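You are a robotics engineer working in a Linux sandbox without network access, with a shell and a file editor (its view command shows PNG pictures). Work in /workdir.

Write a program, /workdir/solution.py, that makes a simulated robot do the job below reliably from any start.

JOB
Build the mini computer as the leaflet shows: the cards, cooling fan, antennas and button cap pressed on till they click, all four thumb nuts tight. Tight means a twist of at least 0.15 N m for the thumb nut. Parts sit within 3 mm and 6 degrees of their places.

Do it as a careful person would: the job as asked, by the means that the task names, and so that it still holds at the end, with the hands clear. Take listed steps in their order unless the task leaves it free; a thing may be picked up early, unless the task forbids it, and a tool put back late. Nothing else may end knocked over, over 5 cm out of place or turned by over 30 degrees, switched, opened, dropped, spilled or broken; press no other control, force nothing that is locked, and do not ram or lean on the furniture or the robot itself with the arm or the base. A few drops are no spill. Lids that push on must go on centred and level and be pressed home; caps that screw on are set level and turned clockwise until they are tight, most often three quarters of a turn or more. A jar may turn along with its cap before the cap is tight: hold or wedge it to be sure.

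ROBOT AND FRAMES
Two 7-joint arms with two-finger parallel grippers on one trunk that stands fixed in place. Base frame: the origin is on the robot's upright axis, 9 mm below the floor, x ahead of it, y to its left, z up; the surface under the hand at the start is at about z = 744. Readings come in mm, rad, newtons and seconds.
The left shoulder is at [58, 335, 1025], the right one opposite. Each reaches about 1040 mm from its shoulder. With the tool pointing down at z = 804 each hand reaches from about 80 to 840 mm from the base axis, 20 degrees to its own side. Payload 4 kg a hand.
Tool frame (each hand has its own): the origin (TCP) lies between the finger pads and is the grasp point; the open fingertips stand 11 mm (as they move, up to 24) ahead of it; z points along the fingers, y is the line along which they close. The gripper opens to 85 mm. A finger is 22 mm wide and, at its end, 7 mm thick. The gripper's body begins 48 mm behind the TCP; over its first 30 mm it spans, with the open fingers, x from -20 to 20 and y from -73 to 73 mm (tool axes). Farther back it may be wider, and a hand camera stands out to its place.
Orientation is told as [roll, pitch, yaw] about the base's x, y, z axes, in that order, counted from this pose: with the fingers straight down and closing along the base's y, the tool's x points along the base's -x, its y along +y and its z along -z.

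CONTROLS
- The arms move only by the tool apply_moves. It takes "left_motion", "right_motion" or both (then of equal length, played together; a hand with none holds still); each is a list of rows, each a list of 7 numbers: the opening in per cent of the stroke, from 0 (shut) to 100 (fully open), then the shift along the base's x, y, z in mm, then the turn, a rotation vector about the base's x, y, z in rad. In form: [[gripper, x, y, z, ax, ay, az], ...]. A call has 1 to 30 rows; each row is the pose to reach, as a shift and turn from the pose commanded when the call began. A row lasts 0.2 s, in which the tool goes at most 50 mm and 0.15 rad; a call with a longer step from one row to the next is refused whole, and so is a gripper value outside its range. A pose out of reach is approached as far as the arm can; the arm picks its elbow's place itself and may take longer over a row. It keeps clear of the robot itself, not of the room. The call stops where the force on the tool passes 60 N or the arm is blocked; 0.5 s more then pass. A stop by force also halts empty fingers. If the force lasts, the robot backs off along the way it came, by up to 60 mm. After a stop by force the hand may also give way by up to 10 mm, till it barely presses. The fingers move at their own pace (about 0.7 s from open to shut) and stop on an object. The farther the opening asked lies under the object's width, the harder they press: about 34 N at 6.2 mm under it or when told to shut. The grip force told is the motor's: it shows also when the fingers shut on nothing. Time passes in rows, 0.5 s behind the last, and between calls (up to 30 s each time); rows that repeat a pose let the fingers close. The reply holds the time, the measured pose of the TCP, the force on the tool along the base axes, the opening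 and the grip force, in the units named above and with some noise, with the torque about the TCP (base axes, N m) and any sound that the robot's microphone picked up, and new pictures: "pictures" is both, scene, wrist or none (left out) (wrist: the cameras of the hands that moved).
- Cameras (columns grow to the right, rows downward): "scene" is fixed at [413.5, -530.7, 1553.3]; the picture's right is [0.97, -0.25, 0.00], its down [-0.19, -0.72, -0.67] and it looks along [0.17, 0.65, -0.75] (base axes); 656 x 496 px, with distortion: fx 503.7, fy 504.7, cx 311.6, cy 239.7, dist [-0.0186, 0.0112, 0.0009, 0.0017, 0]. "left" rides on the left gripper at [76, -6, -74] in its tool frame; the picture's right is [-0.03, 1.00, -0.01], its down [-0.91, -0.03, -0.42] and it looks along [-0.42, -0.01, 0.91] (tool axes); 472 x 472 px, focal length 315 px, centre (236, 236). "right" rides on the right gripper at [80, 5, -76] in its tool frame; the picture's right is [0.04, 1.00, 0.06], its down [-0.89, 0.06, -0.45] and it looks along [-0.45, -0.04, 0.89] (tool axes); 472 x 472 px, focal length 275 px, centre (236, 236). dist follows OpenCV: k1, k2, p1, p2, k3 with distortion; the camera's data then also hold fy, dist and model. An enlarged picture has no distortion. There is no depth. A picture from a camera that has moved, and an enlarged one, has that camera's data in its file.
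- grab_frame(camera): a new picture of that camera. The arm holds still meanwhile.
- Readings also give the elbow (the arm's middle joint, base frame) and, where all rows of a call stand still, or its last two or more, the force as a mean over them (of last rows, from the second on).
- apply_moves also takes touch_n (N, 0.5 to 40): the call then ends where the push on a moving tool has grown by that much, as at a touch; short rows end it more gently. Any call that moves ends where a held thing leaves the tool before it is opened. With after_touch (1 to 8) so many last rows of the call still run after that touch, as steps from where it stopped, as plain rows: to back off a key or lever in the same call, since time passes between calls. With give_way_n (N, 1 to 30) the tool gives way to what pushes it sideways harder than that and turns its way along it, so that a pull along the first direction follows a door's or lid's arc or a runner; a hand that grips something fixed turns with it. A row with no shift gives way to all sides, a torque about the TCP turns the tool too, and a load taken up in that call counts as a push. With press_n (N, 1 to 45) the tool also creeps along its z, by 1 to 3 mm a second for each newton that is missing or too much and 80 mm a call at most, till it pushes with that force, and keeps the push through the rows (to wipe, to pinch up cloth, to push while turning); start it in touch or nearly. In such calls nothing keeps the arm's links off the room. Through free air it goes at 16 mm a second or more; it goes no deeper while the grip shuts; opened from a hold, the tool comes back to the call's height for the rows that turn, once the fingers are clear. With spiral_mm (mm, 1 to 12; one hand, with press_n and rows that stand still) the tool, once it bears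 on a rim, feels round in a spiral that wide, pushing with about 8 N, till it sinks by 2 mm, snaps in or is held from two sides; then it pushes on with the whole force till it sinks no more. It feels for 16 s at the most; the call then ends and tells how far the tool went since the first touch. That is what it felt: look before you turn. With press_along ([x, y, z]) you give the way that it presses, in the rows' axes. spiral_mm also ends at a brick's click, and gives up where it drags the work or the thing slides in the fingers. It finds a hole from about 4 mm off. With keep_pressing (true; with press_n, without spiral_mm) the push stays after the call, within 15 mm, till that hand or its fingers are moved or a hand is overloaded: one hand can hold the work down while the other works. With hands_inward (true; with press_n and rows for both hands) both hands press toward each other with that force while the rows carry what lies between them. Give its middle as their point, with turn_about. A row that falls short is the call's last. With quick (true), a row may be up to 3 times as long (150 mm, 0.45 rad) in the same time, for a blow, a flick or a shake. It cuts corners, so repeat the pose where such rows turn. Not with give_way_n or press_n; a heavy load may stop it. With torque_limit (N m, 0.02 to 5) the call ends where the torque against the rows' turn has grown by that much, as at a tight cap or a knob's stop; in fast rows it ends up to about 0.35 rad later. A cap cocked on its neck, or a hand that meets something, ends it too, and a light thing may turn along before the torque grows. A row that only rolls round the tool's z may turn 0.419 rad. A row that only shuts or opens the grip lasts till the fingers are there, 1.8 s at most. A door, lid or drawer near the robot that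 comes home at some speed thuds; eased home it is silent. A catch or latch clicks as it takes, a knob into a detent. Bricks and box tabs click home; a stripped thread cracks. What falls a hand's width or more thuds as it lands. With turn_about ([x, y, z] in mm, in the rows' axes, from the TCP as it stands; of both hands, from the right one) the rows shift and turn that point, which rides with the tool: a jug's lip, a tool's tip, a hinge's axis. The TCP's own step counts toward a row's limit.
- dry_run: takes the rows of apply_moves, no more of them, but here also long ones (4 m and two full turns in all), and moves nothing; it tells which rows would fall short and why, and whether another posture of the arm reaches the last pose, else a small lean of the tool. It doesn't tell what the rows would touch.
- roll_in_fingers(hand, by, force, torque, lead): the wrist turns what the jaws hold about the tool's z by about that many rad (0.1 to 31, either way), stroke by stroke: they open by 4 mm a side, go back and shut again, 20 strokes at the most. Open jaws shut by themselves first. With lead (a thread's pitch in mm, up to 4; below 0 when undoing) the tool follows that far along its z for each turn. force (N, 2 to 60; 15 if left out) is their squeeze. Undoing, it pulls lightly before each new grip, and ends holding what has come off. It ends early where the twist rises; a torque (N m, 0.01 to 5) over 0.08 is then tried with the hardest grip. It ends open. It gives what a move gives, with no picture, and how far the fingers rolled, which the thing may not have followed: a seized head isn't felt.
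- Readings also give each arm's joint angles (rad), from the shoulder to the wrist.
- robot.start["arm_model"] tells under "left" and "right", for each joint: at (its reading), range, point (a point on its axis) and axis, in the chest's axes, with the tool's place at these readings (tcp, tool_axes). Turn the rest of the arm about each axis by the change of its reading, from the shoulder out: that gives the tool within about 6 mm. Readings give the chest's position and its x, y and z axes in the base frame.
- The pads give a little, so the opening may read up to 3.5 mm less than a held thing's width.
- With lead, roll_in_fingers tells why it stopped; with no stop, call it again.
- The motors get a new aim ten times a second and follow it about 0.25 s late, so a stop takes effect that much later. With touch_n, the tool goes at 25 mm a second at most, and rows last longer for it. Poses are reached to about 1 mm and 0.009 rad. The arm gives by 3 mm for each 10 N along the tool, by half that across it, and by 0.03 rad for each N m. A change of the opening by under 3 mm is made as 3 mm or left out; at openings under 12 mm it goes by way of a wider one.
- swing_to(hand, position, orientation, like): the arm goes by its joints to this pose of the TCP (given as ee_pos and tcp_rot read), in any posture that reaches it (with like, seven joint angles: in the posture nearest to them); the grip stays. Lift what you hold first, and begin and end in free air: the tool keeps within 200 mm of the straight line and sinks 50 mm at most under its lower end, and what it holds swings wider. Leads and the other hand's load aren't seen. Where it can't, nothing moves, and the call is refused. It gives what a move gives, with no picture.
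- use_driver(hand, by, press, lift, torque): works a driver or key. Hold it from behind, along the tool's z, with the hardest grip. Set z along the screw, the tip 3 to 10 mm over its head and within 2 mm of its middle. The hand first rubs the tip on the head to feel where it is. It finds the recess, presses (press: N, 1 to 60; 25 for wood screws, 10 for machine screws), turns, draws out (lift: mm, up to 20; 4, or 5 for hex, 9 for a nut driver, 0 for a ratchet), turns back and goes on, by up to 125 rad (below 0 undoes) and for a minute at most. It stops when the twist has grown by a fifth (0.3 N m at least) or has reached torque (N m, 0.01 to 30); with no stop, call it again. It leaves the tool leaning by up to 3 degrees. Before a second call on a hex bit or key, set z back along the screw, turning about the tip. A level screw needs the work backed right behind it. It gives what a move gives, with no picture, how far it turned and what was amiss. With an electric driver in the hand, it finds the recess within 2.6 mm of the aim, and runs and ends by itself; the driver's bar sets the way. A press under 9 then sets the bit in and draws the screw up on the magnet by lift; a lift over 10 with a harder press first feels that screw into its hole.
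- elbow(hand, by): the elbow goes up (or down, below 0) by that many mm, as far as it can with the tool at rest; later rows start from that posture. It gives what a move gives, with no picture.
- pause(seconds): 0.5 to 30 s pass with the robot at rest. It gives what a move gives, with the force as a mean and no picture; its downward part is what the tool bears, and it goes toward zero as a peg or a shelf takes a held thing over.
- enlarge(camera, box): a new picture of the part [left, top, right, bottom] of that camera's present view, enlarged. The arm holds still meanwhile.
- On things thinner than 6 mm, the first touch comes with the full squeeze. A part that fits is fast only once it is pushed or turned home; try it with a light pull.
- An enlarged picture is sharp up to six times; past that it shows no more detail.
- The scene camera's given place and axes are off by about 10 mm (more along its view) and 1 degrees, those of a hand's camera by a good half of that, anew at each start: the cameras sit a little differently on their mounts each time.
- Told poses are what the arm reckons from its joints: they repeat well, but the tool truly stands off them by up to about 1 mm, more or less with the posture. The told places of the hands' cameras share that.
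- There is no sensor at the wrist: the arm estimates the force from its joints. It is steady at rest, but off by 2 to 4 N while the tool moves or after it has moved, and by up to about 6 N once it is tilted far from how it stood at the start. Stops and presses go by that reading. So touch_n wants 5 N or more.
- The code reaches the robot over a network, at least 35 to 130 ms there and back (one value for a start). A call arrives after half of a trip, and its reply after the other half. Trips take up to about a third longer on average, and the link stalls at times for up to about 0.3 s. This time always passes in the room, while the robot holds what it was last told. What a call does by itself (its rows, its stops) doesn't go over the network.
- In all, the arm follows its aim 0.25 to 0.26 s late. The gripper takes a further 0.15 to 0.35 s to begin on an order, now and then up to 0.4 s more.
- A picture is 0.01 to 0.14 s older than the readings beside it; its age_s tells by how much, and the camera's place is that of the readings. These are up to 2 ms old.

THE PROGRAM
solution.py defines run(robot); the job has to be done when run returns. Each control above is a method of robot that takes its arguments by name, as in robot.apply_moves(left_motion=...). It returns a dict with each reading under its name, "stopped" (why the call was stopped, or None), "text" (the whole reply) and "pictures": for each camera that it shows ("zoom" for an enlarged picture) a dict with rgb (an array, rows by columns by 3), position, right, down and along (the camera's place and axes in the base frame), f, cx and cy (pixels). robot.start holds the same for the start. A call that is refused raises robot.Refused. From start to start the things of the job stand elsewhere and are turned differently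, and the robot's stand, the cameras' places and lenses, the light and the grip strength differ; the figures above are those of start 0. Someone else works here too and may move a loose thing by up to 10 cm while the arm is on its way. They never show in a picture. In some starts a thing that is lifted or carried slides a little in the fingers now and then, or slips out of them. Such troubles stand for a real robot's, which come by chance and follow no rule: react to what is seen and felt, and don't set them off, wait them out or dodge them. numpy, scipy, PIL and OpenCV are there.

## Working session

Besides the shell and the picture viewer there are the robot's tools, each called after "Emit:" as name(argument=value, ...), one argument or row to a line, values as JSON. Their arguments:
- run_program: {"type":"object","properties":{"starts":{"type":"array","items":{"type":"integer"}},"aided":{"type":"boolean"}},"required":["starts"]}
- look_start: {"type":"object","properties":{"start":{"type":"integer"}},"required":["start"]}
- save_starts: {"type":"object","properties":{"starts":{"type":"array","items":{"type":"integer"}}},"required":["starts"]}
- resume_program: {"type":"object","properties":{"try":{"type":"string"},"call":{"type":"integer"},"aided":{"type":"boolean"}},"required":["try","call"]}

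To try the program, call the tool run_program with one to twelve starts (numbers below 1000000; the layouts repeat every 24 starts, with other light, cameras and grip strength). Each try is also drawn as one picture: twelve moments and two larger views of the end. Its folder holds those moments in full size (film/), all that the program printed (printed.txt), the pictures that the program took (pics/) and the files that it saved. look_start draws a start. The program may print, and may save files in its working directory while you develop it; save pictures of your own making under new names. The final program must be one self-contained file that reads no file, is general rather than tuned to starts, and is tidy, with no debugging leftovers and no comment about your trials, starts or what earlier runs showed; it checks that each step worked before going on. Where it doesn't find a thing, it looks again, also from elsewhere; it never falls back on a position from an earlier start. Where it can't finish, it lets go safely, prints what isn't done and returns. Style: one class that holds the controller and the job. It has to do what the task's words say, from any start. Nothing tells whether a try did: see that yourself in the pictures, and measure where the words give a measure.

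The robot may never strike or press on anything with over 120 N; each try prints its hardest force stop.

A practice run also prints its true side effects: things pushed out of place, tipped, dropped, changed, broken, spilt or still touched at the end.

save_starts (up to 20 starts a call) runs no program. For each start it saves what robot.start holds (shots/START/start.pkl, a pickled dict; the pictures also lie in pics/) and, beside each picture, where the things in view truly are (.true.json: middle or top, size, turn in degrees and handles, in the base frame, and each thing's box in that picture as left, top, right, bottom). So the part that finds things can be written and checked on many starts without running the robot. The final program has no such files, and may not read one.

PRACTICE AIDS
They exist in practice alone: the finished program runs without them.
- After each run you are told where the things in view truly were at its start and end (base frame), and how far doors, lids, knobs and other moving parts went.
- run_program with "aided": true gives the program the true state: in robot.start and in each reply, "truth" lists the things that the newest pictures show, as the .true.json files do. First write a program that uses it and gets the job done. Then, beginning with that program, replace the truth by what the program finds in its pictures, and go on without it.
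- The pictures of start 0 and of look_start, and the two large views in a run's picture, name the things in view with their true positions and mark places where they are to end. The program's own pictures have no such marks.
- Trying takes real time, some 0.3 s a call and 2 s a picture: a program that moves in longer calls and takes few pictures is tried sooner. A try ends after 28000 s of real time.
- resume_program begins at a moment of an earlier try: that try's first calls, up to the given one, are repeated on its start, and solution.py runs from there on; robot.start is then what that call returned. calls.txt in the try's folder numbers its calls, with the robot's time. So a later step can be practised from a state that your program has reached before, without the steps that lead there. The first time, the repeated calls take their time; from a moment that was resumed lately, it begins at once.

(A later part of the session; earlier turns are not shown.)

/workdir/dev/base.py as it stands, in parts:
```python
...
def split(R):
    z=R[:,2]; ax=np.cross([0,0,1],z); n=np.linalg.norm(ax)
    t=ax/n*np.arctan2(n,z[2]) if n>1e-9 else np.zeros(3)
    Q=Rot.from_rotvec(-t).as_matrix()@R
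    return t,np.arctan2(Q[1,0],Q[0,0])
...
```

```bash
cd /workdir; R=$(ls -d runs/*_start621 | tail -1); tail -14 $R/log.txt | cut -c1-200; tail -22 $R/trace.txt | sed -E 's/ q \[.*//' | cut -c1-220
```

```text
[53 v22] stock cool 0.51 cool 0.08 cool 0.07 cool 0.07
[53 v22] stock memo 0.18 memo 0.16 memo 0.03 memo 0.03 memo 0.02
[53 v22] stock netw 0.38 netw 0.06 netw 0.05 netw 0.04
[53 v22] stock stor 0.20 stor 0.01
[53 v22] stock proc 0.21 proc 0.05 proc 0.04 proc 0.02
[53 v22] stock spac 0.75 spac 0.74 spac 0.74 ante 0.69 spac 0.67 ante 0.64 ante 0.45 spac 0.38 ante 0.35
[53 v22] stock thum 0.68 thum 0.67 thum 0.64 thum 0.63 thum 0.05
[53 v22] stock butt 0.65 butt 0.03 butt 0.02 butt 0.00
[53 v22] base move [-80.   0.   0.] [-0.   -0.   -0.79] right 0.1
[57 v24] look base plate [ 0.07 -0.05  0.2 ] 0.0 0.58 0.96 0.11 0.96 0.96
[62 v24] gripped 5.7 5.4 29.4 [ 0.42 -0.68 -0.5 ]
[67 v26] apply_moves stopped in row 11 (right hand): TOUCH
[74 v28] work base plate [-0.14 -4.19] -2.91 0.31 0.8 509
[74 v28] work base plate [-0.25 -4.29] -3.04 0.59 0.94 509
53 enlarge right {'camera': 'right', 'box': [110, 60, 362, 312]} t 122.2 [609.6, -97.9, 900.1] [0.361, -0.196, -0.759] F [0.2, 0.7, 0.4] T [-0.2, 0.04, 0.02] w 85.3 0.1
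54 apply_moves right {'right_motion': 10} t 154.8 [666.1, -91.8, 862.2] [-0.002, 0.007, -1.339] F [-0.4, 1.1, -1.0] T [-0.33, -0.12, 0.14] w 85.3 0.0
55 grab_frame right {'camera': 'right'} t 154.8 [666.1, -91.8, 862.2] [-0.002, 0.007, -1.339] F [-0.4, 1.1, -1.0] T [-0.33, -0.12, 0.14] w 85.3 0.0
56 apply_moves right {'right_motion': 6} t 156.7 [569.6, -114.8, 863.3] [-0.002, -0.005, -1.339] F [0.9, 0.5, -0.4] T [-0.14, 0.16, -0.01] w 85.3 0.1
57 grab_frame right {'camera': 'right'} t 156.7 [569.6, -114.8, 863.3] [-0.002, -0.005, -1.339] F [0.9, 0.5, -0.4] T [-0.14, 0.16, -0.01] w 85.3 0.1
58 apply_moves right {'right_motion': 2} t 158.8 [569.7, -114.8, 863.1] [-0.002, -0.005, -1.339] F [0.7, 0.6, -0.4] T [-0.15, 0.13, -0.01] w 14.3 0.0
59 apply_moves right {'right_motion': 9} t 161.1 [615.2, -88.1, 854.8] [0.005, 0.002, -1.339] F [0.5, 0.9, -0.7] T [-0.2, 0.1, 0.03] w 14.3 0.2
60 apply_moves right {'right_motion': 11, 'touch_n': 7} t 163.9 [614.2, -88.5, 808.1] [0.0, -0.004, -1.339] F [1.6, 1.8, 0.9] T [-0.4, 0.21, 0.08] w 14.3 0.1
61 apply_moves right {'right_motion': 4, 'touch_n': 7} t 165.3 [615.7, -88.5, 803.2] [-0.007, 0.002, -1.348] F [0.8, 0.1, -1.1] T [-0.18, 0.11, 0.09] w 14.3 0.1
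62 apply_moves right {'right_motion': 2} t 166.6 [615.5, -88.5, 803.3] [-0.007, 0.002, -1.348] F [0.0, -0.5, -0.7] T [-0.13, 0.09, 0.07] w 5.7 29.4
63 apply_moves right {'right_motion': 7} t 168.8 [613.5, -88.5, 825.8] [-0.012, 0.0, -1.345] F [0.7, 0.1, -13.4] T [-0.22, 1.09, 0.03] w 9.1 29.4
64 grab_frame right {'camera': 'right'} t 168.8 [613.5, -88.5, 825.8] [-0.012, 0.0, -1.345] F [0.7, 0.1, -13.4] T [-0.22, 1.09, 0.03] w 9.1 29.4
65 apply_moves right {'right_motion': 16} t 172.9 [546.7, -21.0, 828.8] [0.008, -0.002, -2.124] F [0.5, 0.7, -13.1] T [0.36, 0.92, -0.02] w 10.4 28.4
66 grab_frame right {'camera': 'right'} t 172.9 [546.7, -21.0, 828.8] [0.008, -0.002, -2.124] F [0.5, 0.7, -13.1] T [0.36, 0.92, -0.02] w 10.4 28.4
67 apply_moves right {'right_motion': 11, 'touch_n': 7} t 176.1 [545.8, -20.7, 806.2] [0.019, -0.005, -2.124] F [0.7, 2.5, -8.7] T [-0.17, 0.59, 0.08] w 5.7 28.6
68 apply_moves right {'right_motion': 2} t 177.4 [546.0, -21.4, 806.1] [0.002, 0.002, -2.123] F [1.2, 0.3, -0.4] T [-0.11, 0.18, 0.0] w 9.9 0.0
69 apply_moves right {'right_motion': 6} t 179.2 [546.0, -21.2, 865.4] [0.002, 0.002, -2.123] F [1.2, -0.2, -1.0] T [-0.15, 0.07, -0.01] w 9.9 0.1
70 apply_moves right {'right_motion': 2} t 180.9 [545.9, -21.3, 865.1] [0.002, 0.002, -2.123] F [1.4, -0.2, -0.9] T [-0.16, 0.1, -0.01] w 85.3 0.0
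71 apply_moves right {'right_motion': 11} t 183.7 [603.5, -147.4, 994.3] [-0.435, 0.272, -2.885] F [1.3, 0.8, -2.0] T [-0.05, 0.13, 0.17] w 85.3 0.1
72 grab_frame right {'camera': 'right'} t 183.7 [603.5, -147.4, 994.3] [-0.435, 0.272, -2.885] F [1.3, 0.8, -2.0] T [-0.05, 0.13, 0.17] w 85.3 0.1
73 apply_moves right {'right_motion': 10} t 186.5 [536.2, -9.7, 983.7] [0.321, 0.276, -2.538] F [-0.4, 1.4, 0.1] T [-0.29, -0.01, -0.04] w 85.3 0.1
74 grab_frame right {'camera': 'right'} t 186.5 [536.2, -9.7, 983.7] [0.321, 0.276, -2.538] F [-0.4, 1.4, 0.1] T [-0.29, -0.01, -0.04] w 85.3 0.1
```

```bash
cd /workdir; for s in 602 608 610 613 617 623; do echo "== $s"; cat runs/039_start$s/printed.txt | cut -c1-210; done; grep -n -v -E "s (apply_moves|enlarge|grab_frame|elbow|roll_in_fingers|swing_to)$" runs/039_start613/calls.txt | head -5
```

```text
== 602
Setback: the fingers missed the heat sink.
Setback: the heat sink isn't where it was.
Setback: stopped in row 5 (right hand): the held thing left the tool; the commanded pose is now the measured one.
The computer is built.
== 608
Setback: stopped in row 5 (left hand): the held thing left the tool; the commanded pose is now the measured one.
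Setback: stopped in row 7 (left hand): the held thing left the tool; the commanded pose is now the measured one.
Setback: stopped in row 9 (left hand): the held thing left the tool; the commanded pose is now the measured one.
Setback: stopped in row 4 (left hand): the held thing left the tool; the commanded pose is now the measured one.
The computer is built.
== 610
Setback: the fingers missed the main board.
Setback: the main board isn't where it was.
The computer is built.
== 613
Setback: the thumb nut doesn't get tight.
The computer is built.
== 617
Setback: stopped in row 7 (left hand): the held thing left the tool; the commanded pose is now the measured one.
Setback: the fingers missed the thumb nut.
Setback: the thumb nut isn't where it was.
The computer is built.
== 623
Setback: stopped in row 9 (right hand): the held thing left the tool; the commanded pose is now the measured one.
Setback: the fingers missed the spacer.
Setback: the spacer isn't where it was.
The computer is built.
```

View /workdir/runs/039_start613/film.png

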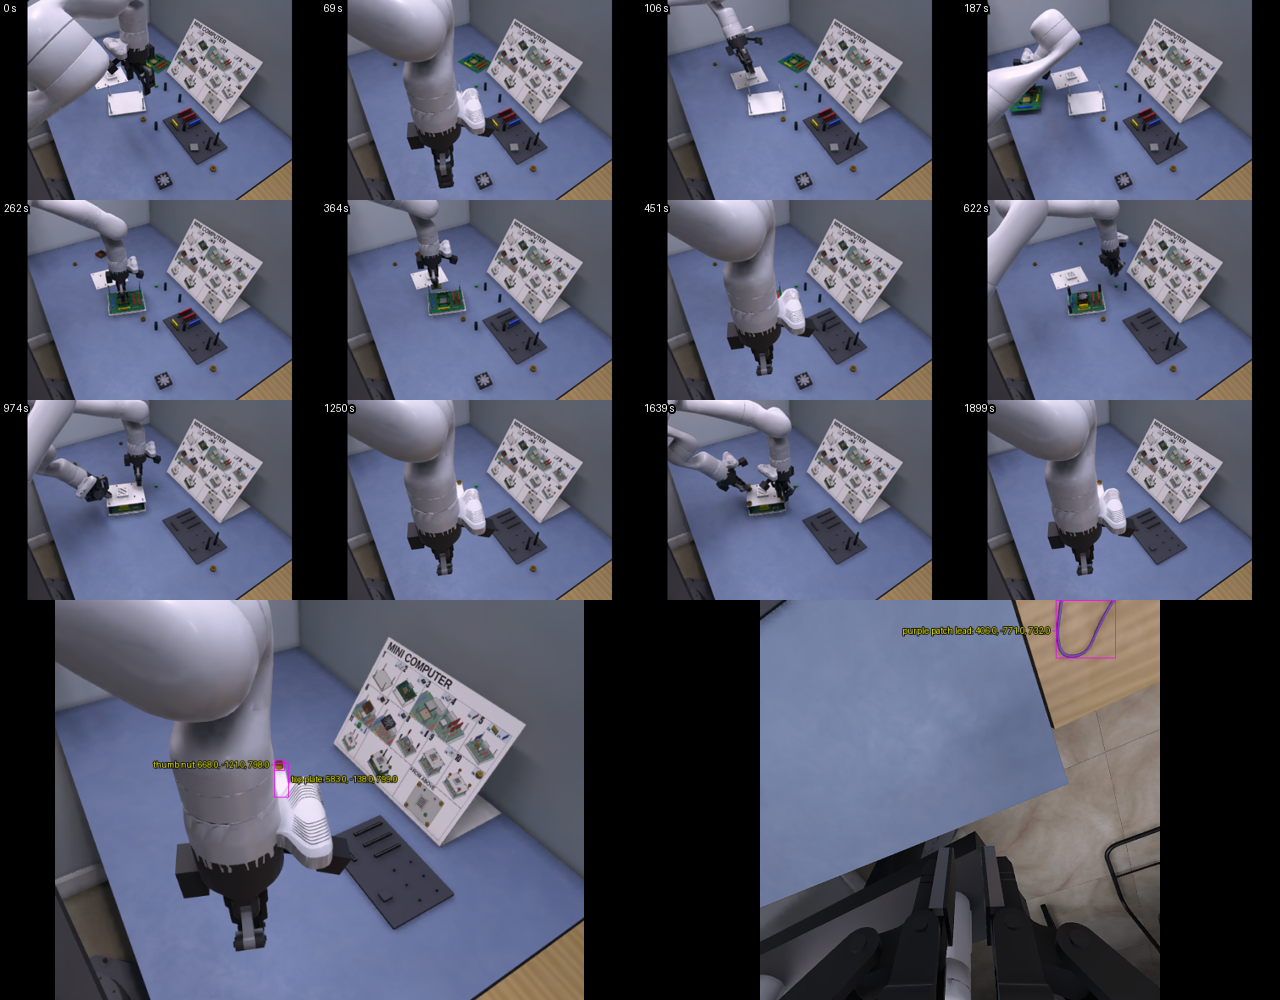

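```bash
cd /workdir; dev/build.sh src/z_run.py final; diff sol_039.py solution.py; grep -n -i -E "DEV|open\(|pickle|truth|self\.log|snapshot" solution.py | head; python3 -m pyflakes solution.py 2>/dev/null | head; awk 'length>130' solution.py | wc -l; cp solution.py sol_049.py; rm -rf src_049; cp -r src src_049; tail -5 solution.py
```

```text
2009 solution.py
982,983c982,983
<         """Whether the fingers press on something of the grasp's width."""
<         return (max(grasp.width - 4, grasp.width / 2.5) < self.width(grasp.hand) < grasp.width + 3.5
---
>         """Whether the fingers press on something of the grasp's width, or more: a heavy plate levers them apart."""
>         return (self.width(grasp.hand) > max(grasp.width - 4, grasp.width / 2.5)
1034c1034
<     def endurance(self, hand, poses):
---
>     def endurance(self, hand, poses, may_contort=False):
1040c1040
<         if not self.is_contorted(hand):
---
>         if not (may_contort or self.is_contorted(hand)):
1044c1044
<     def route(self, hand, goal, in_one_go=True):
---
>     def route(self, hand, goal, in_one_go=True, may_contort=False):
1058c1058
<                     and self.endurance(hand, poses) >= (len(poses) if in_one_go else 5):
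---
>                     and self.endurance(hand, poses, may_contort) >= (len(poses) if in_one_go else 5):
1066,1067c1066,1067
<         for stage in range(6):
<             if route := self.route(hand, goal):
---
>         for stage in range(7):
>             if route := self.route(hand, goal, may_contort=stage == 6):
1567c1567
<         if not self.is_holding(grasp):
---
>         if not self.is_holding(grasp) or self.width(hand) > grasp.width + 3.5:
0
            self.park(hand)


def run(robot):
    ComputerBuilder(robot).build()
```

Emit:
run_program(
  starts=[721,723,725,727,729,731,732,734,736,738,740,742],
)

```text
start 721: the program ran to its end; ended at 2030 s after 680 calls; force stops 0; side effects: none; picture: runs/049_start721/film.png
truly, at the start (base frame, mm): base plate middle [578.0, -164.0, 768.0], turned 83.0 degrees; main board middle [521.0, 57.0, 739.0], turned -116.0 degrees; processor middle [634.0, -494.0, 747.0], turned 75.0 degrees; heat sink middle [1015.0, 65.0, 742.0], turned 107.0 degrees; top plate middle [746.0, 51.0, 738.0], turned -71.0 degrees; spacer middle [492.0, -542.0, 751.0], turned 97.0 degrees; spacer middle [567.0, -538.0, 751.0], turned 152.0 degrees; spacer middle [494.0, -353.0, 751.0], turned -178.0 degrees; spacer middle [744.0, -252.0, 751.0], turned 138.0 degrees; memory stick middle [702.0, -332.0, 752.0], turned -87.0 degrees; memory stick middle [704.0, -367.0, 752.0], turned -87.0 degrees; storage card middle [706.0, -402.0, 752.0], turned -87.0 degrees; network card middle [631.0, -370.0, 752.0], turned -87.0 degrees; cooling fan middle [670.0, -640.0, 735.0], turned -102.0 degrees; thumb nut middle [439.0, -159.0, 735.0], turned -4.0 degrees; thumb nut middle [794.0, -593.0, 735.0],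 turned 11.0 degrees
truly, at the end (base frame, mm): base plate middle [575.0, -167.0, 768.0], turned 77.0 degrees; main board middle [574.0, -168.0, 756.0], turned -103.0 degrees; top plate middle [575.0, -167.0, 800.0], turned -103.0 degrees; spacer middle [645.0, -111.0, 770.0], turned 84.0 degrees; spacer middle [614.0, -247.0, 770.0], turned 170.0 degrees; spacer middle [505.0, -223.0, 770.0], turned 127.0 degrees; memory stick middle [562.0, -224.0, 763.0], turned -103.0 degrees; thumb nut middle [613.0, -247.0, 800.0], turned 40.0 degrees; thumb nut middle [505.0, -223.0, 800.0], turned 41.0 degrees; thumb nut middle [644.0, -111.0, 800.0], turned 110.0 degrees; antenna middle [619.0, -211.0, 832.0], turned -28.0 degrees; antenna middle [634.0, -147.0, 832.0], turned 112.0 degrees; button cap middle [539.0, -198.0, 800.0], turned -41.0 degrees; purple patch lead middle [378.0, -857.0, 734.0]
Setback: the arm falls short.
Setback: neither hand can take the heat sink.
The computer is built.

start 723: the program ran to its end; ended at 1909 s after 649 calls; force stops 0; side effects: none; picture: runs/049_start723/film.png
truly, at the start (base frame, mm): base plate middle [686.0, 83.0, 766.0], turned 86.0 degrees; main board middle [483.0, 261.0, 738.0], turned -149.0 degrees; processor middle [680.0, -303.0, 746.0], turned 108.0 degrees; heat sink middle [780.0, 484.0, 741.0], turned 53.0 degrees; top plate middle [850.0, 297.0, 737.0], turned 2.0 degrees; spacer middle [676.0, -207.0, 757.0], turned -66.0 degrees; spacer middle [872.0, -258.0, 750.0], turned 121.0 degrees; spacer middle [546.0, -65.0, 750.0], turned -107.0 degrees; spacer middle [410.0, -138.0, 750.0], turned 100.0 degrees; memory stick middle [709.0, -129.0, 750.0], turned -76.0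 degrees; memory stick middle [717.0, -163.0, 750.0], turned -76.0 degrees; storage card middle [725.0, -196.0, 750.0], turned -76.0 degrees; network card middle [647.0, -180.0, 750.0], turned -76.0 degrees; cooling fan middle [558.0, -383.0, 734.0], turned 156.0 degrees; thumb nut middle [436.0, -207.0, 734.0], turned 52.0 degrees; thumb nut middle [670.0, 322.0, 734.0], turned -127.0 degrees
truly, at the end (base frame, mm): base plate middle [634.0, 88.0, 766.0], turned 59.0 degrees; main board middle [634.0, 88.0, 755.0], turned 59.0 degrees; top plate middle [634.0, 88.0, 799.0], turned 59.0 degrees; spacer middle [717.0, 118.0, 769.0], turned 120.0 degrees; spacer middle [623.0, 175.0, 769.0], turned 98.0 degrees; thumb nut middle [551.0, 57.0, 798.0], turned 115.0 degrees; thumb nut middle [646.0, 0.0, 798.0], turned 90.0 degrees; thumb nut middle [623.0, 176.0, 798.0], turned -159.0 degrees; thumb nut middle [718.0, 119.0, 798.0], turned 74.0 degrees; antenna middle [607.0, 144.0, 830.0], turned -130.0 degrees; antenna middle [573.0, 88.0, 830.0], turned 33.0 degrees; button cap middle [678.0, 106.0, 799.0], turned -7.0 degrees; purple patch lead middle [444.0, -652.0, 732.0]; yellow patch lead middle [640.0, -676.0, 732.0]
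Setback: the computer isn't where it was.
The computer is built.

start 725: the program ran to its end; ended at 2287 s after 709 calls; force stops 0; side effects: none; picture: runs/049_start725/film.png
truly, at the start (base frame, mm): base plate middle [634.0, -45.0, 769.0], turned -85.0 degrees; main board middle [809.0, 206.0, 740.0], turned -1.0 degrees; processor middle [660.0, -405.0, 748.0], turned 82.0 degrees; heat sink middle [714.0, 394.0, 743.0], turned 143.0 degrees; top plate middle [609.0, 158.0, 739.0], turned 43.0 degrees; spacer middle [329.0, -270.0, 752.0], turned -65.0 degrees; spacer middle [480.0, -365.0, 752.0], turned -131.0 degrees; spacer middle [762.0, -143.0, 752.0], turned -95.0 degrees; spacer middle [365.0, -379.0, 752.0], turned -100.0 degrees; memory stick middle [754.0, -253.0, 753.0], turned -99.0 degrees; memory stick middle [748.0, -288.0, 753.0], turned -99.0 degrees; storage card middle [743.0, -323.0, 753.0], turned -99.0 degrees; network card middle [675.0, -276.0, 753.0], turned -99.0 degrees; cooling fan middle [655.0, 303.0, 736.0], turned 27.0 degrees; thumb nut middle [526.0, -145.0, 736.0], turned -129.0 degrees; thumb nut middle [605.0, -381.0, 736.0], turned -106.0 degrees
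truly, at the end (base frame, mm): base plate middle [622.0, -49.0, 769.0], turned -94.0 degrees; main board middle [622.0, -48.0, 757.0], turned -94.0 degrees; top plate middle [623.0, -50.0, 802.0], turned -94.0 degrees; spacer middle [683.0, 17.0, 771.0], turned -69.0 degrees; spacer middle [673.0, -123.0, 771.0], turned -134.0 degrees; thumb nut middle [683.0, 17.0, 802.0], turned -21.0 degrees; thumb nut middle [571.0, 25.0, 802.0], turned -178.0 degrees; thumb nut middle [561.0, -116.0, 802.0], turned 74.0 degrees; thumb nut middle [674.0, -123.0, 802.0], turned 130.0 degrees; antenna middle [673.0, -87.0, 834.0], turned 105.0 degrees; antenna middle [678.0, -20.0, 834.0], turned -4.0 degrees; button cap middle [591.0, -86.0, 802.0], turned -30.0 degrees; purple plug middle [408.0, -681.0, 737.0], turned -106.0 degrees; purple patch lead middle [334.0, -724.0, 734.0]; purple plug middle [411.0, -786.0, 737.0], turned -108.0 degrees; yellow patch lead middle [519.0, -730.0, 733.0]
Setback: stopped in row 6 (right hand): the held thing left the tool; the commanded pose is now the measured one.
Setback: stopped in row 7 (left hand): the held thing left the tool; the commanded pose is now the measured one.
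Setback: stopped in row 9 (right hand): the held thing left the tool; the commanded pose is now the measured one.
Setback: stopped in row 22 (left hand): the held thing left the tool; the commanded pose is now the measured one.
The computer is built.

start 727: the program ran to its end; ended at 2264 s after 794 calls; force stops 2, the hardest at 60 N; side effects: none; picture: runs/049_start727/film.png
truly, at the start (base frame, mm): base plate middle [470.0, 228.0, 783.0], turned -55.0 degrees; main board middle [907.0, 324.0, 754.0], turned 155.0 degrees; processor middle [679.0, -203.0, 762.0], turned -105.0 degrees; heat sink middle [650.0, 594.0, 757.0], turned -93.0 degrees; top plate middle [708.0, 284.0, 753.0], turned -100.0 degrees; spacer middle [557.0, -50.0, 766.0], turned 167.0 degrees; spacer middle [769.0, -311.0, 766.0], turned 32.0 degrees; spacer middle [512.0, -52.0, 766.0], turned -74.0 degrees; spacer middle [552.0, -140.0, 766.0], turned 90.0 degrees; memory stick middle [737.0, -39.0, 767.0], turned 95.0 degrees; memory stick middle [740.0, -75.0, 767.0], turned -85.0 degrees; storage card middle [743.0, -111.0, 767.0], turned -85.0 degrees; network card middle [658.0, -93.0, 767.0], turned 82.0 degrees; cooling fan middle [692.0, -332.0, 750.0], turned -151.0 degrees; thumb nut middle [610.0, 11.0, 750.0], turned 82.0 degrees; thumb nut middle [421.0, 376.0, 750.0], turned -1.0 degrees
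truly, at the end (base frame, mm): base plate middle [467.0, 228.0, 783.0], turned -55.0 degrees; main board middle [466.0, 228.0, 771.0], turned 126.0 degrees; top plate middle [467.0, 228.0, 816.0], turned 125.0 degrees; spacer middle [554.0, 203.0, 785.0], turned 163.0 degrees; spacer middle [472.0, 319.0, 785.0], turned 84.0 degrees; thumb nut middle [472.0, 319.0, 816.0], turned 75.0 degrees; thumb nut middle [379.0, 253.0, 816.0], turned 18.0 degrees; antenna middle [404.0, 224.0, 849.0], turned 68.0 degrees; antenna middle [443.0, 169.0, 849.0], turned 109.0 degrees; purple patch lead middle [427.0, -505.0, 747.0]; purple plug middle [491.0, -549.0, 751.0], turned -97.0 degrees; purple plug middle [510.0, -518.0, 751.0], turned -121.0 degrees
Setback: the heat sink isn't where it was.
Setback: stopped in row 13 (left hand): the held thing left the tool; the commanded pose is now the measured one.
Setback: the thumb nut doesn't get tight.
Setback: the thumb nut doesn't get tight.
Setback: stopped in row 6 (left hand): the held thing left the tool; the commanded pose is now the measured one.
Setback: stopped in row 6 (left hand): the held thing left the tool; the commanded pose is now the measured one.
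The computer is built.

start 729: the program ran to its end; ended at 2012 s after 651 calls; force stops 1, the hardest at 60 N; side effects: none; picture: runs/049_start729/film.png
truly, at the start (base frame, mm): base plate middle [605.0, -54.0, 778.0], turned -73.0 degrees; main board middle [369.0, 98.0, 749.0], turned -4.0 degrees; processor middle [688.0, -328.0, 757.0], turned -82.0 degrees; heat sink middle [637.0, 225.0, 751.0], turned 134.0 degrees; top plate middle [865.0, 216.0, 748.0], turned -175.0 degrees; spacer middle [751.0, -78.0, 761.0], turned -27.0 degrees; spacer middle [507.0, -320.0, 761.0], turned 135.0 degrees; spacer middle [829.0, -75.0, 761.0], turned -127.0 degrees; spacer middle [547.0, -304.0, 761.0], turned 116.0 degrees; memory stick middle [727.0, -152.0, 762.0], turned -78.0 degrees; memory stick middle [735.0, -186.0, 762.0], turned -78.0 degrees; storage card middle [742.0, -221.0, 762.0], turned -78.0 degrees; network card middle [663.0, -202.0, 762.0], turned -78.0 degrees; cooling fan middle [452.0, -76.0, 745.0], turned 173.0 degrees; thumb nut middle [481.0, 33.0, 745.0], turned -174.0 degrees; thumb nut middle [544.0, -210.0, 745.0], turned 106.0 degrees
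truly, at the end (base frame, mm): base plate middle [602.0, -50.0, 778.0], turned -73.0 degrees; main board middle [601.0, -51.0, 766.0], turned 107.0 degrees; top plate middle [602.0, -50.0, 811.0], turned 106.0 degrees; spacer middle [568.0, -135.0, 780.0], turned 102.0 degrees; thumb nut middle [568.0, -134.0, 810.0], turned 9.0 degrees; thumb nut middle [676.0, -102.0, 810.0], turned 153.0 degrees; thumb nut middle [635.0, 33.0, 811.0], turned -168.0 degrees; thumb nut middle [527.0, 1.0, 810.0], turned -30.0 degrees; antenna middle [541.0, -33.0, 843.0], turned -31.0 degrees; antenna middle [560.0, -97.0, 843.0], turned 6.0 degrees; button cap middle [619.0, -6.0, 811.0], turned 48.0 degrees
Setback: stopped in row 4 (left hand): the held thing left the tool; the commanded pose is now the measured one.
Setback: the thumb nut doesn't get tight.
The computer is built.

start 731: the program ran to its end; ended at 1840 s after 606 calls; force stops 0; side effects: none; picture: runs/049_start731/film.png
truly, at the start (base frame, mm): base plate middle [442.0, 0.0, 778.0], turned 98.0 degrees; main board middle [758.0, 266.0, 747.0], turned -167.0 degrees; processor middle [625.0, -240.0, 755.0], turned -111.0 degrees; top plate middle [544.0, 234.0, 746.0], turned -83.0 degrees; spacer middle [865.0, -361.0, 760.0], turned -118.0 degrees; spacer middle [549.0, -155.0, 760.0], turned -38.0 degrees; spacer middle [600.0, -307.0, 768.0], turned -65.0 degrees; spacer middle [553.0, -430.0, 760.0], turned -115.0 degrees; memory stick middle [701.0, -73.0, 760.0], turned -89.0 degrees; memory stick middle [702.0, -110.0, 760.0], turned -89.0 degrees; storage card middle [702.0, -148.0, 760.0], turned -89.0 degrees; network card middle [623.0, -111.0, 760.0],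 turned -89.0 degrees; cooling fan middle [795.0, 430.0, 743.0], turned 15.0 degrees; thumb nut middle [610.0, -4.0, 743.0], turned 49.0 degrees; thumb nut middle [732.0, -429.0, 743.0], turned -97.0 degrees; thumb nut middle [704.0, 29.0, 743.0], turned -148.0 degrees
truly, at the end (base frame, mm): base plate middle [437.0, -2.0, 778.0], turned 99.0 degrees; main board middle [437.0, -3.0, 765.0], turned 99.0 degrees; top plate middle [438.0, -2.0, 813.0], turned 99.0 degrees; spacer middle [509.0, -66.0, 780.0], turned -29.0 degrees; spacer middle [390.0, -85.0, 780.0], turned -58.0 degrees; storage card middle [447.0, -67.0, 773.0], turned -81.0 degrees; thumb nut middle [390.0, -85.0, 813.0], turned -108.0 degrees; thumb nut middle [508.0, -67.0, 813.0], turned 115.0 degrees; thumb nut middle [485.0, 82.0, 813.0], turned 161.0 degrees; thumb nut middle [367.0, 63.0, 813.0], turned -173.0 degrees; antenna middle [377.0, 24.0, 848.0], turned 155.0 degrees; antenna middle [388.0, -46.0, 847.0], turned 3.0 degrees; button cap middle [462.0, 43.0, 813.0], turned -165.0 degrees; purple patch lead middle [449.0, -732.0, 740.0]
The computer is built.

start 732: the program ran to its end; ended at 2119 s after 630 calls; force stops 0; side effects: none; picture: runs/049_start732/film.png
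truly, at the start (base frame, mm): base plate middle [644.0, -13.0, 782.0], turned -166.0 degrees; main board middle [462.0, 260.0, 752.0], turned 23.0 degrees; processor middle [626.0, -302.0, 760.0], turned 52.0 degrees; heat sink middle [429.0, 34.0, 755.0], turned -91.0 degrees; top plate middle [745.0, 178.0, 751.0], turned -97.0 degrees; spacer middle [806.0, 58.0, 765.0], turned -114.0 degrees; spacer middle [488.0, -449.0, 765.0], turned -36.0 degrees; spacer middle [710.0, -314.0, 773.0], turned -177.0 degrees; spacer middle [584.0, -170.0, 765.0], turned -169.0 degrees; memory stick middle [723.0, -154.0, 765.0], turned -100.0 degrees; memory stick middle [717.0, -190.0, 765.0], turned -100.0 degrees; storage card middle [710.0, -225.0, 765.0], turned -100.0 degrees; network card middle [642.0, -176.0, 765.0], turned -100.0 degrees; cooling fan middle [819.0, 381.0, 748.0], turned 158.0 degrees; thumb nut middle [582.0, 162.0, 748.0], turned 29.0 degrees; thumb nut middle [813.0, -378.0, 748.0], turned -148.0 degrees
truly, at the end (base frame, mm): base plate middle [625.0, -12.0, 782.0], turned -87.0 degrees; main board middle [624.0, -12.0, 770.0], turned -87.0 degrees; top plate middle [625.0, -12.0, 816.0], turned -87.0 degrees; spacer middle [572.0, -87.0, 784.0], turned -144.0 degrees; spacer middle [687.0, -80.0, 784.0], turned -34.0 degrees; spacer middle [563.0, 57.0, 784.0], turned -173.0 degrees; spacer middle [678.0, 64.0, 784.0], turned -165.0 degrees; memory stick middle [627.0, -72.0, 777.0], turned -87.0 degrees; thumb nut middle [678.0, 64.0, 815.0], turned 65.0 degrees; thumb nut middle [571.0, -87.0, 815.0], turned 159.0 degrees; thumb nut middle [686.0, -81.0, 815.0], turned -6.0 degrees; thumb nut middle [563.0, 57.0, 815.0], turned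 -33.0 degrees; antenna middle [682.0, -43.0, 849.0], turned -70.0 degrees; antenna middle [678.0, 25.0, 849.0], turned -112.0 degrees; button cap middle [598.0, -53.0, 816.0], turned 151.0 degrees; purple plug middle [405.0, -734.0, 749.0], turned -116.0 degrees
The computer is built.

start 734: the program ran to its end; ended at 2305 s after 725 calls; force stops 0; side effects: none; picture: runs/049_start734/film.png
truly, at the start (base frame, mm): base plate middle [632.0, 125.0, 768.0], turned 32.0 degrees; main board middle [365.0, 200.0, 738.0], turned -177.0 degrees; processor middle [655.0, -289.0, 747.0], turned -115.0 degrees; heat sink middle [567.0, 563.0, 741.0], turned -90.0 degrees; top plate middle [744.0, 332.0, 738.0], turned -76.0 degrees; spacer middle [514.0, -111.0, 751.0], turned -125.0 degrees; spacer middle [675.0, -207.0, 759.0], turned 67.0 degrees; spacer middle [530.0, -166.0, 751.0], turned -7.0 degrees; spacer middle [666.0, -345.0, 759.0], turned -153.0 degrees; memory stick middle [705.0, -116.0, 751.0], turned -81.0 degrees; memory stick middle [711.0, -152.0, 751.0], turned -81.0 degrees; storage card middle [716.0, -187.0, 751.0], turned -81.0 degrees; network card middle [637.0, -163.0, 751.0], turned -81.0 degrees; cooling fan middle [601.0, 315.0, 734.0], turned -136.0 degrees; thumb nut middle [493.0, -163.0, 734.0], turned -19.0 degrees; thumb nut middle [800.0, 51.0, 734.0], turned -131.0 degrees
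truly, at the end (base frame, mm): base plate middle [624.0, 137.0, 768.0], turned 58.0 degrees; main board middle [624.0, 137.0, 756.0], turned 58.0 degrees; top plate middle [624.0, 137.0, 802.0], turned 57.0 degrees; spacer middle [614.0, 227.0, 770.0], turned -128.0 degrees; spacer middle [711.0, 167.0, 770.0], turned 94.0 degrees; spacer middle [538.0, 107.0, 770.0], turned -10.0 degrees; spacer middle [635.0, 46.0, 770.0], turned -156.0 degrees; storage card middle [590.0, 84.0, 763.0], turned -122.0 degrees; thumb nut middle [614.0, 228.0, 801.0], turned 174.0 degrees; thumb nut middle [538.0, 107.0, 801.0], turned -70.0 degrees; thumb nut middle [711.0, 167.0, 801.0], turned -140.0 degrees; thumb nut middle [634.0, 46.0, 801.0], turned -142.0 degrees; antenna middle [597.0, 195.0, 834.0], turned 84.0 degrees; antenna middle [560.0, 138.0, 834.0], turned -141.0 degrees; button cap middle [670.0, 154.0, 802.0], turned -42.0 degrees; purple patch lead middle [490.0, -621.0, 732.0]
Setback: the memory stick lies badly in the fingers.
Setback: the memory stick isn't where it was.
Setback: stopped in row 10 (right hand): the held thing left the tool; the commanded pose is now the measured one.
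The computer is built.

start 736: the program ran to its end; ended at 2344 s after 758 calls; force stops 0; side effects: none; picture: runs/049_start736/film.png
truly, at the start (base frame, mm): base plate middle [464.0, 11.0, 778.0], turned -29.0 degrees; main board middle [612.0, 268.0, 746.0], turned -93.0 degrees; processor middle [629.0, -377.0, 755.0], turned 95.0 degrees; heat sink middle [732.0, 410.0, 749.0], turned -120.0 degrees; top plate middle [826.0, 224.0, 746.0], turned 5.0 degrees; spacer middle [785.0, 85.0, 760.0], turned -141.0 degrees; spacer middle [715.0, 6.0, 760.0], turned -2.0 degrees; spacer middle [542.0, -183.0, 760.0], turned -94.0 degrees; spacer middle [510.0, -387.0, 760.0], turned 147.0 degrees; memory stick middle [707.0, -199.0, 760.0], turned -89.0 degrees; memory stick middle [707.0, -237.0, 760.0], turned -89.0 degrees; storage card middle [708.0, -275.0, 760.0], turned -89.0 degrees; network card middle [627.0, -238.0, 760.0], turned -89.0 degrees; cooling fan middle [475.0, 223.0, 742.0], turned -134.0 degrees; thumb nut middle [666.0, -8.0, 742.0], turned 31.0 degrees; thumb nut middle [663.0, -63.0, 742.0], turned -29.0 degrees
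truly, at the end (base frame, mm): base plate middle [461.0, 12.0, 778.0], turned -30.0 degrees; main board middle [460.0, 12.0, 765.0], turned 150.0 degrees; top plate middle [461.0, 13.0, 814.0], turned 150.0 degrees; spacer middle [425.0, 103.0, 780.0], turned -140.0 degrees; thumb nut middle [425.0, 103.0, 813.0], turned -54.0 degrees; thumb nut middle [364.0, -2.0, 813.0], turned 108.0 degrees; antenna middle [401.0, -19.0, 849.0], turned 149.0 degrees; antenna middle [463.0, -55.0, 849.0], turned -162.0 degrees; button cap middle [441.0, 61.0, 814.0], turned -34.0 degrees; purple patch lead middle [389.0, -682.0, 739.0]; purple plug middle [480.0, -646.0, 742.0], turned -83.0 degrees; purple plug middle [448.0, -749.0, 742.0], turned -115.0 degrees
Setback: the fingers missed the main board.
Setback: the main board isn't where it was.
Setback: stopped in row 12 (right hand): the held thing left the tool; the commanded pose is now the measured one.
Setback: the fingers met something beside the network card.
Setback: the fingers met something beside the network card.
Setback: stopped in row 4 (left hand): the held thing left the tool; the commanded pose is now the measured one.
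The computer is built.

start 738: the program ran to its end; ended at 2092 s after 652 calls; force stops 0; side effects: none; picture: runs/049_start738/film.png
truly, at the start (base frame, mm): base plate middle [498.0, 68.0, 766.0], turned 164.0 degrees; main board middle [875.0, 337.0, 737.0], turned -17.0 degrees; processor middle [650.0, -285.0, 745.0], turned 72.0 degrees; heat sink middle [546.0, 476.0, 739.0], turned 142.0 degrees; top plate middle [663.0, 332.0, 736.0], turned -10.0 degrees; spacer middle [637.0, -370.0, 749.0], turned 23.0 degrees; spacer middle [898.0, -310.0, 749.0], turned 137.0 degrees; spacer middle [531.0, -89.0, 749.0], turned 177.0 degrees; spacer middle [715.0, -6.0, 749.0], turned 21.0 degrees; memory stick middle [753.0, -140.0, 749.0], turned -101.0 degrees; memory stick middle [746.0, -175.0, 749.0], turned -101.0 degrees; storage card middle [740.0, -209.0, 749.0], turned -101.0 degrees; network card middle [674.0, -160.0, 749.0], turned -101.0 degrees; cooling fan middle [593.0, -98.0, 733.0], turned -9.0 degrees; thumb nut middle [795.0, -33.0, 733.0], turned -58.0 degrees; thumb nut middle [650.0, 435.0, 733.0], turned -155.0 degrees
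truly, at the end (base frame, mm): base plate middle [493.0, 62.0, 766.0], turned 165.0 degrees; main board middle [492.0, 61.0, 754.0], turned 165.0 degrees; top plate middle [494.0, 61.0, 799.0], turned 165.0 degrees; spacer middle [546.0, -11.0, 768.0], turned 37.0 degrees; spacer middle [440.0, 135.0, 768.0], turned 152.0 degrees; spacer middle [410.0, 26.0, 768.0], turned -166.0 degrees; thumb nut middle [440.0, 135.0, 799.0], turned -69.0 degrees; thumb nut middle [410.0, 26.0, 799.0], turned -68.0 degrees; thumb nut middle [577.0, 97.0, 799.0], turned 125.0 degrees; thumb nut middle [547.0, -12.0, 799.0], turned -162.0 degrees; antenna middle [448.0, 18.0, 831.0], turned -167.0 degrees; antenna middle [512.0, 1.0, 831.0], turned 136.0 degrees; button cap middle [465.0, 99.0, 799.0], turned 59.0 degrees; purple patch lead middle [477.0, -635.0, 730.0]
Setback: the top plate isn't where it was.
The computer is built.

start 740: the program ran to its end; ended at 1881 s after 616 calls; force stops 0; side effects: none; picture: runs/049_start740/film.png
truly, at the start (base frame, mm): base plate middle [544.0, 11.0, 764.0], turned -177.0 degrees; main board middle [504.0, 316.0, 735.0], turned -169.0 degrees; processor middle [716.0, -246.0, 743.0], turned 89.0 degrees; heat sink middle [676.0, 216.0, 738.0], turned -9.0 degrees; top plate middle [857.0, 400.0, 735.0], turned 97.0 degrees; spacer middle [714.0, -178.0, 755.0], turned -165.0 degrees; spacer middle [538.0, -99.0, 747.0], turned 147.0 degrees; spacer middle [500.0, -115.0, 747.0], turned -30.0 degrees; spacer middle [659.0, -263.0, 747.0], turned -130.0 degrees; memory stick middle [804.0, -102.0, 748.0], turned -97.0 degrees; memory stick middle [800.0, -136.0, 748.0], turned -97.0 degrees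; storage card middle [795.0, -171.0, 748.0], turned -97.0 degrees; network card middle [728.0, -127.0, 748.0], turned -97.0 degrees; cooling fan middle [506.0, 497.0, 731.0], turned 0.0 degrees; thumb nut middle [559.0, 126.0, 731.0], turned -73.0 degrees; thumb nut middle [584.0, 560.0, 731.0], turned 132.0 degrees
truly, at the end (base frame, mm): base plate middle [544.0, 8.0, 764.0], turned 173.0 degrees; main board middle [544.0, 7.0, 752.0], turned 173.0 degrees; top plate middle [545.0, 7.0, 796.0], turned 173.0 degrees; spacer middle [483.0, 72.0, 766.0], turned -173.0 degrees; spacer middle [468.0, -37.0, 766.0], turned -37.0 degrees; thumb nut middle [469.0, -38.0, 796.0], turned -141.0 degrees; thumb nut middle [483.0, 72.0, 796.0], turned -178.0 degrees; antenna middle [506.0, -41.0, 828.0], turned -134.0 degrees; antenna middle [571.0, -49.0, 828.0], turned 128.0 degrees; button cap middle [511.0, 40.0, 796.0], turned 127.0 degrees
The computer is built.

start 742: the program ran to its end; ended at 2172 s after 671 calls; force stops 0; side effects: none; picture: runs/049_start742/film.png
truly, at the start (base frame, mm): base plate middle [605.0, 17.0, 764.0], turned -99.0 degrees; main board middle [354.0, 173.0, 735.0], turned 21.0 degrees; processor middle [572.0, -366.0, 743.0], turned -76.0 degrees; heat sink middle [456.0, 17.0, 738.0], turned 89.0 degrees; top plate middle [844.0, 286.0, 735.0], turned 99.0 degrees; spacer middle [741.0, -204.0, 748.0], turned 25.0 degrees; spacer middle [427.0, -249.0, 748.0], turned 35.0 degrees; spacer middle [654.0, -154.0, 748.0], turned -1.0 degrees; spacer middle [616.0, -309.0, 755.0], turned -155.0 degrees; memory stick middle [645.0, -210.0, 748.0], turned -89.0 degrees; memory stick middle [646.0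, -245.0, 748.0], turned -89.0 degrees; storage card middle [646.0, -279.0, 748.0], turned -89.0 degrees; network card middle [573.0, -245.0, 748.0], turned -89.0 degrees; cooling fan middle [657.0, 284.0, 732.0], turned 47.0 degrees; thumb nut middle [448.0, -140.0, 732.0], turned -170.0 degrees; thumb nut middle [447.0, -67.0, 732.0], turned -62.0 degrees
truly, at the end (base frame, mm): base plate middle [599.0, 4.0, 764.0], turned -100.0 degrees; main board middle [598.0, 5.0, 752.0], turned 80.0 degrees; top plate middle [599.0, 4.0, 797.0], turned 79.0 degrees; spacer middle [557.0, 82.0, 766.0], turned 25.0 degrees; spacer middle [642.0, -74.0, 766.0], turned -12.0 degrees; spacer middle [532.0, -55.0, 766.0], turned -166.0 degrees; storage card middle [588.0, -54.0, 760.0], turned -100.0 degrees; thumb nut middle [642.0, -74.0, 796.0], turned -98.0 degrees; thumb nut middle [532.0, -55.0, 796.0], turned -87.0 degrees; thumb nut middle [666.0, 63.0, 796.0], turned -148.0 degrees; thumb nut middle [556.0, 82.0, 796.0], turned -96.0 degrees; antenna middle [553.0, 46.0, 828.0], turned 146.0 degrees; antenna middle [541.0, -19.0, 828.0], turned -20.0 degrees; button cap middle [634.0, 36.0, 797.0], turned -170.0 degrees; purple patch lead middle [441.0, -726.0, 729.0]
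Setback: stopped in row 9 (right hand): the held thing left the tool; the commanded pose is now the measured one.
Setback: stopped in row 8 (right hand): the held thing left the tool; the commanded pose is now the measured one.
The computer is built.
```

```bash
cd /workdir; cmp solution.py runs/049_start742/solution.py && echo same; grep -c "left the tool" runs/049_*/printed.txt | tr '\n' ' '; python3 - <<'E'
import cv2,numpy as np,glob,json
A,B=[],[]
for d in sorted(glob.glob('/workdir/runs/049_*')):
    F=sorted((f for f in glob.glob(d+'/pics/*.png') if 'zoom' not in f),key=lambda f:int(f.split('/')[-1].split('_')[0]))
    def green(f):
        h=cv2.cvtColor(cv2.imread(f),cv2.COLOR_BGR2HSV);return ((h[...,0]>45)&(h[...,0]<85)&(h[...,1]>110)).mean()
    inside=[f for f in F if green(f)>.035][-1]
    for L,f in((A,F[-1]),(B,inside)):
        i=cv2.resize(cv2.imread(f),(400,400));i=(255*(i/255)**.75).astype(np.uint8);cv2.putText(i,d[-3:]+' '+f.split('/')[-1],(2,14),0,.5,(0,255,255));L.append(i)
for L,n in((A,'a'),(B,'b')): cv2.imwrite(f'/workdir/view/{n}.png',np.vstack([np.hstack(L[k:k+4]) for k in (0,4,8)]))
E
```

```text
same
runs/049_start721/printed.txt:0 runs/049_start723/printed.txt:0 runs/049_start725/printed.txt:4 runs/049_start727/printed.txt:3 runs/049_start729/printed.txt:1 runs/049_start731/printed.txt:0 runs/049_start732/printed.txt:0 runs/049_start734/printed.txt:1 runs/049_start736/printed.txt:2 runs/049_start738/printed.txt:0 runs/049_start740/printed.txt:0 runs/049_start742/printed.txt:2 
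```

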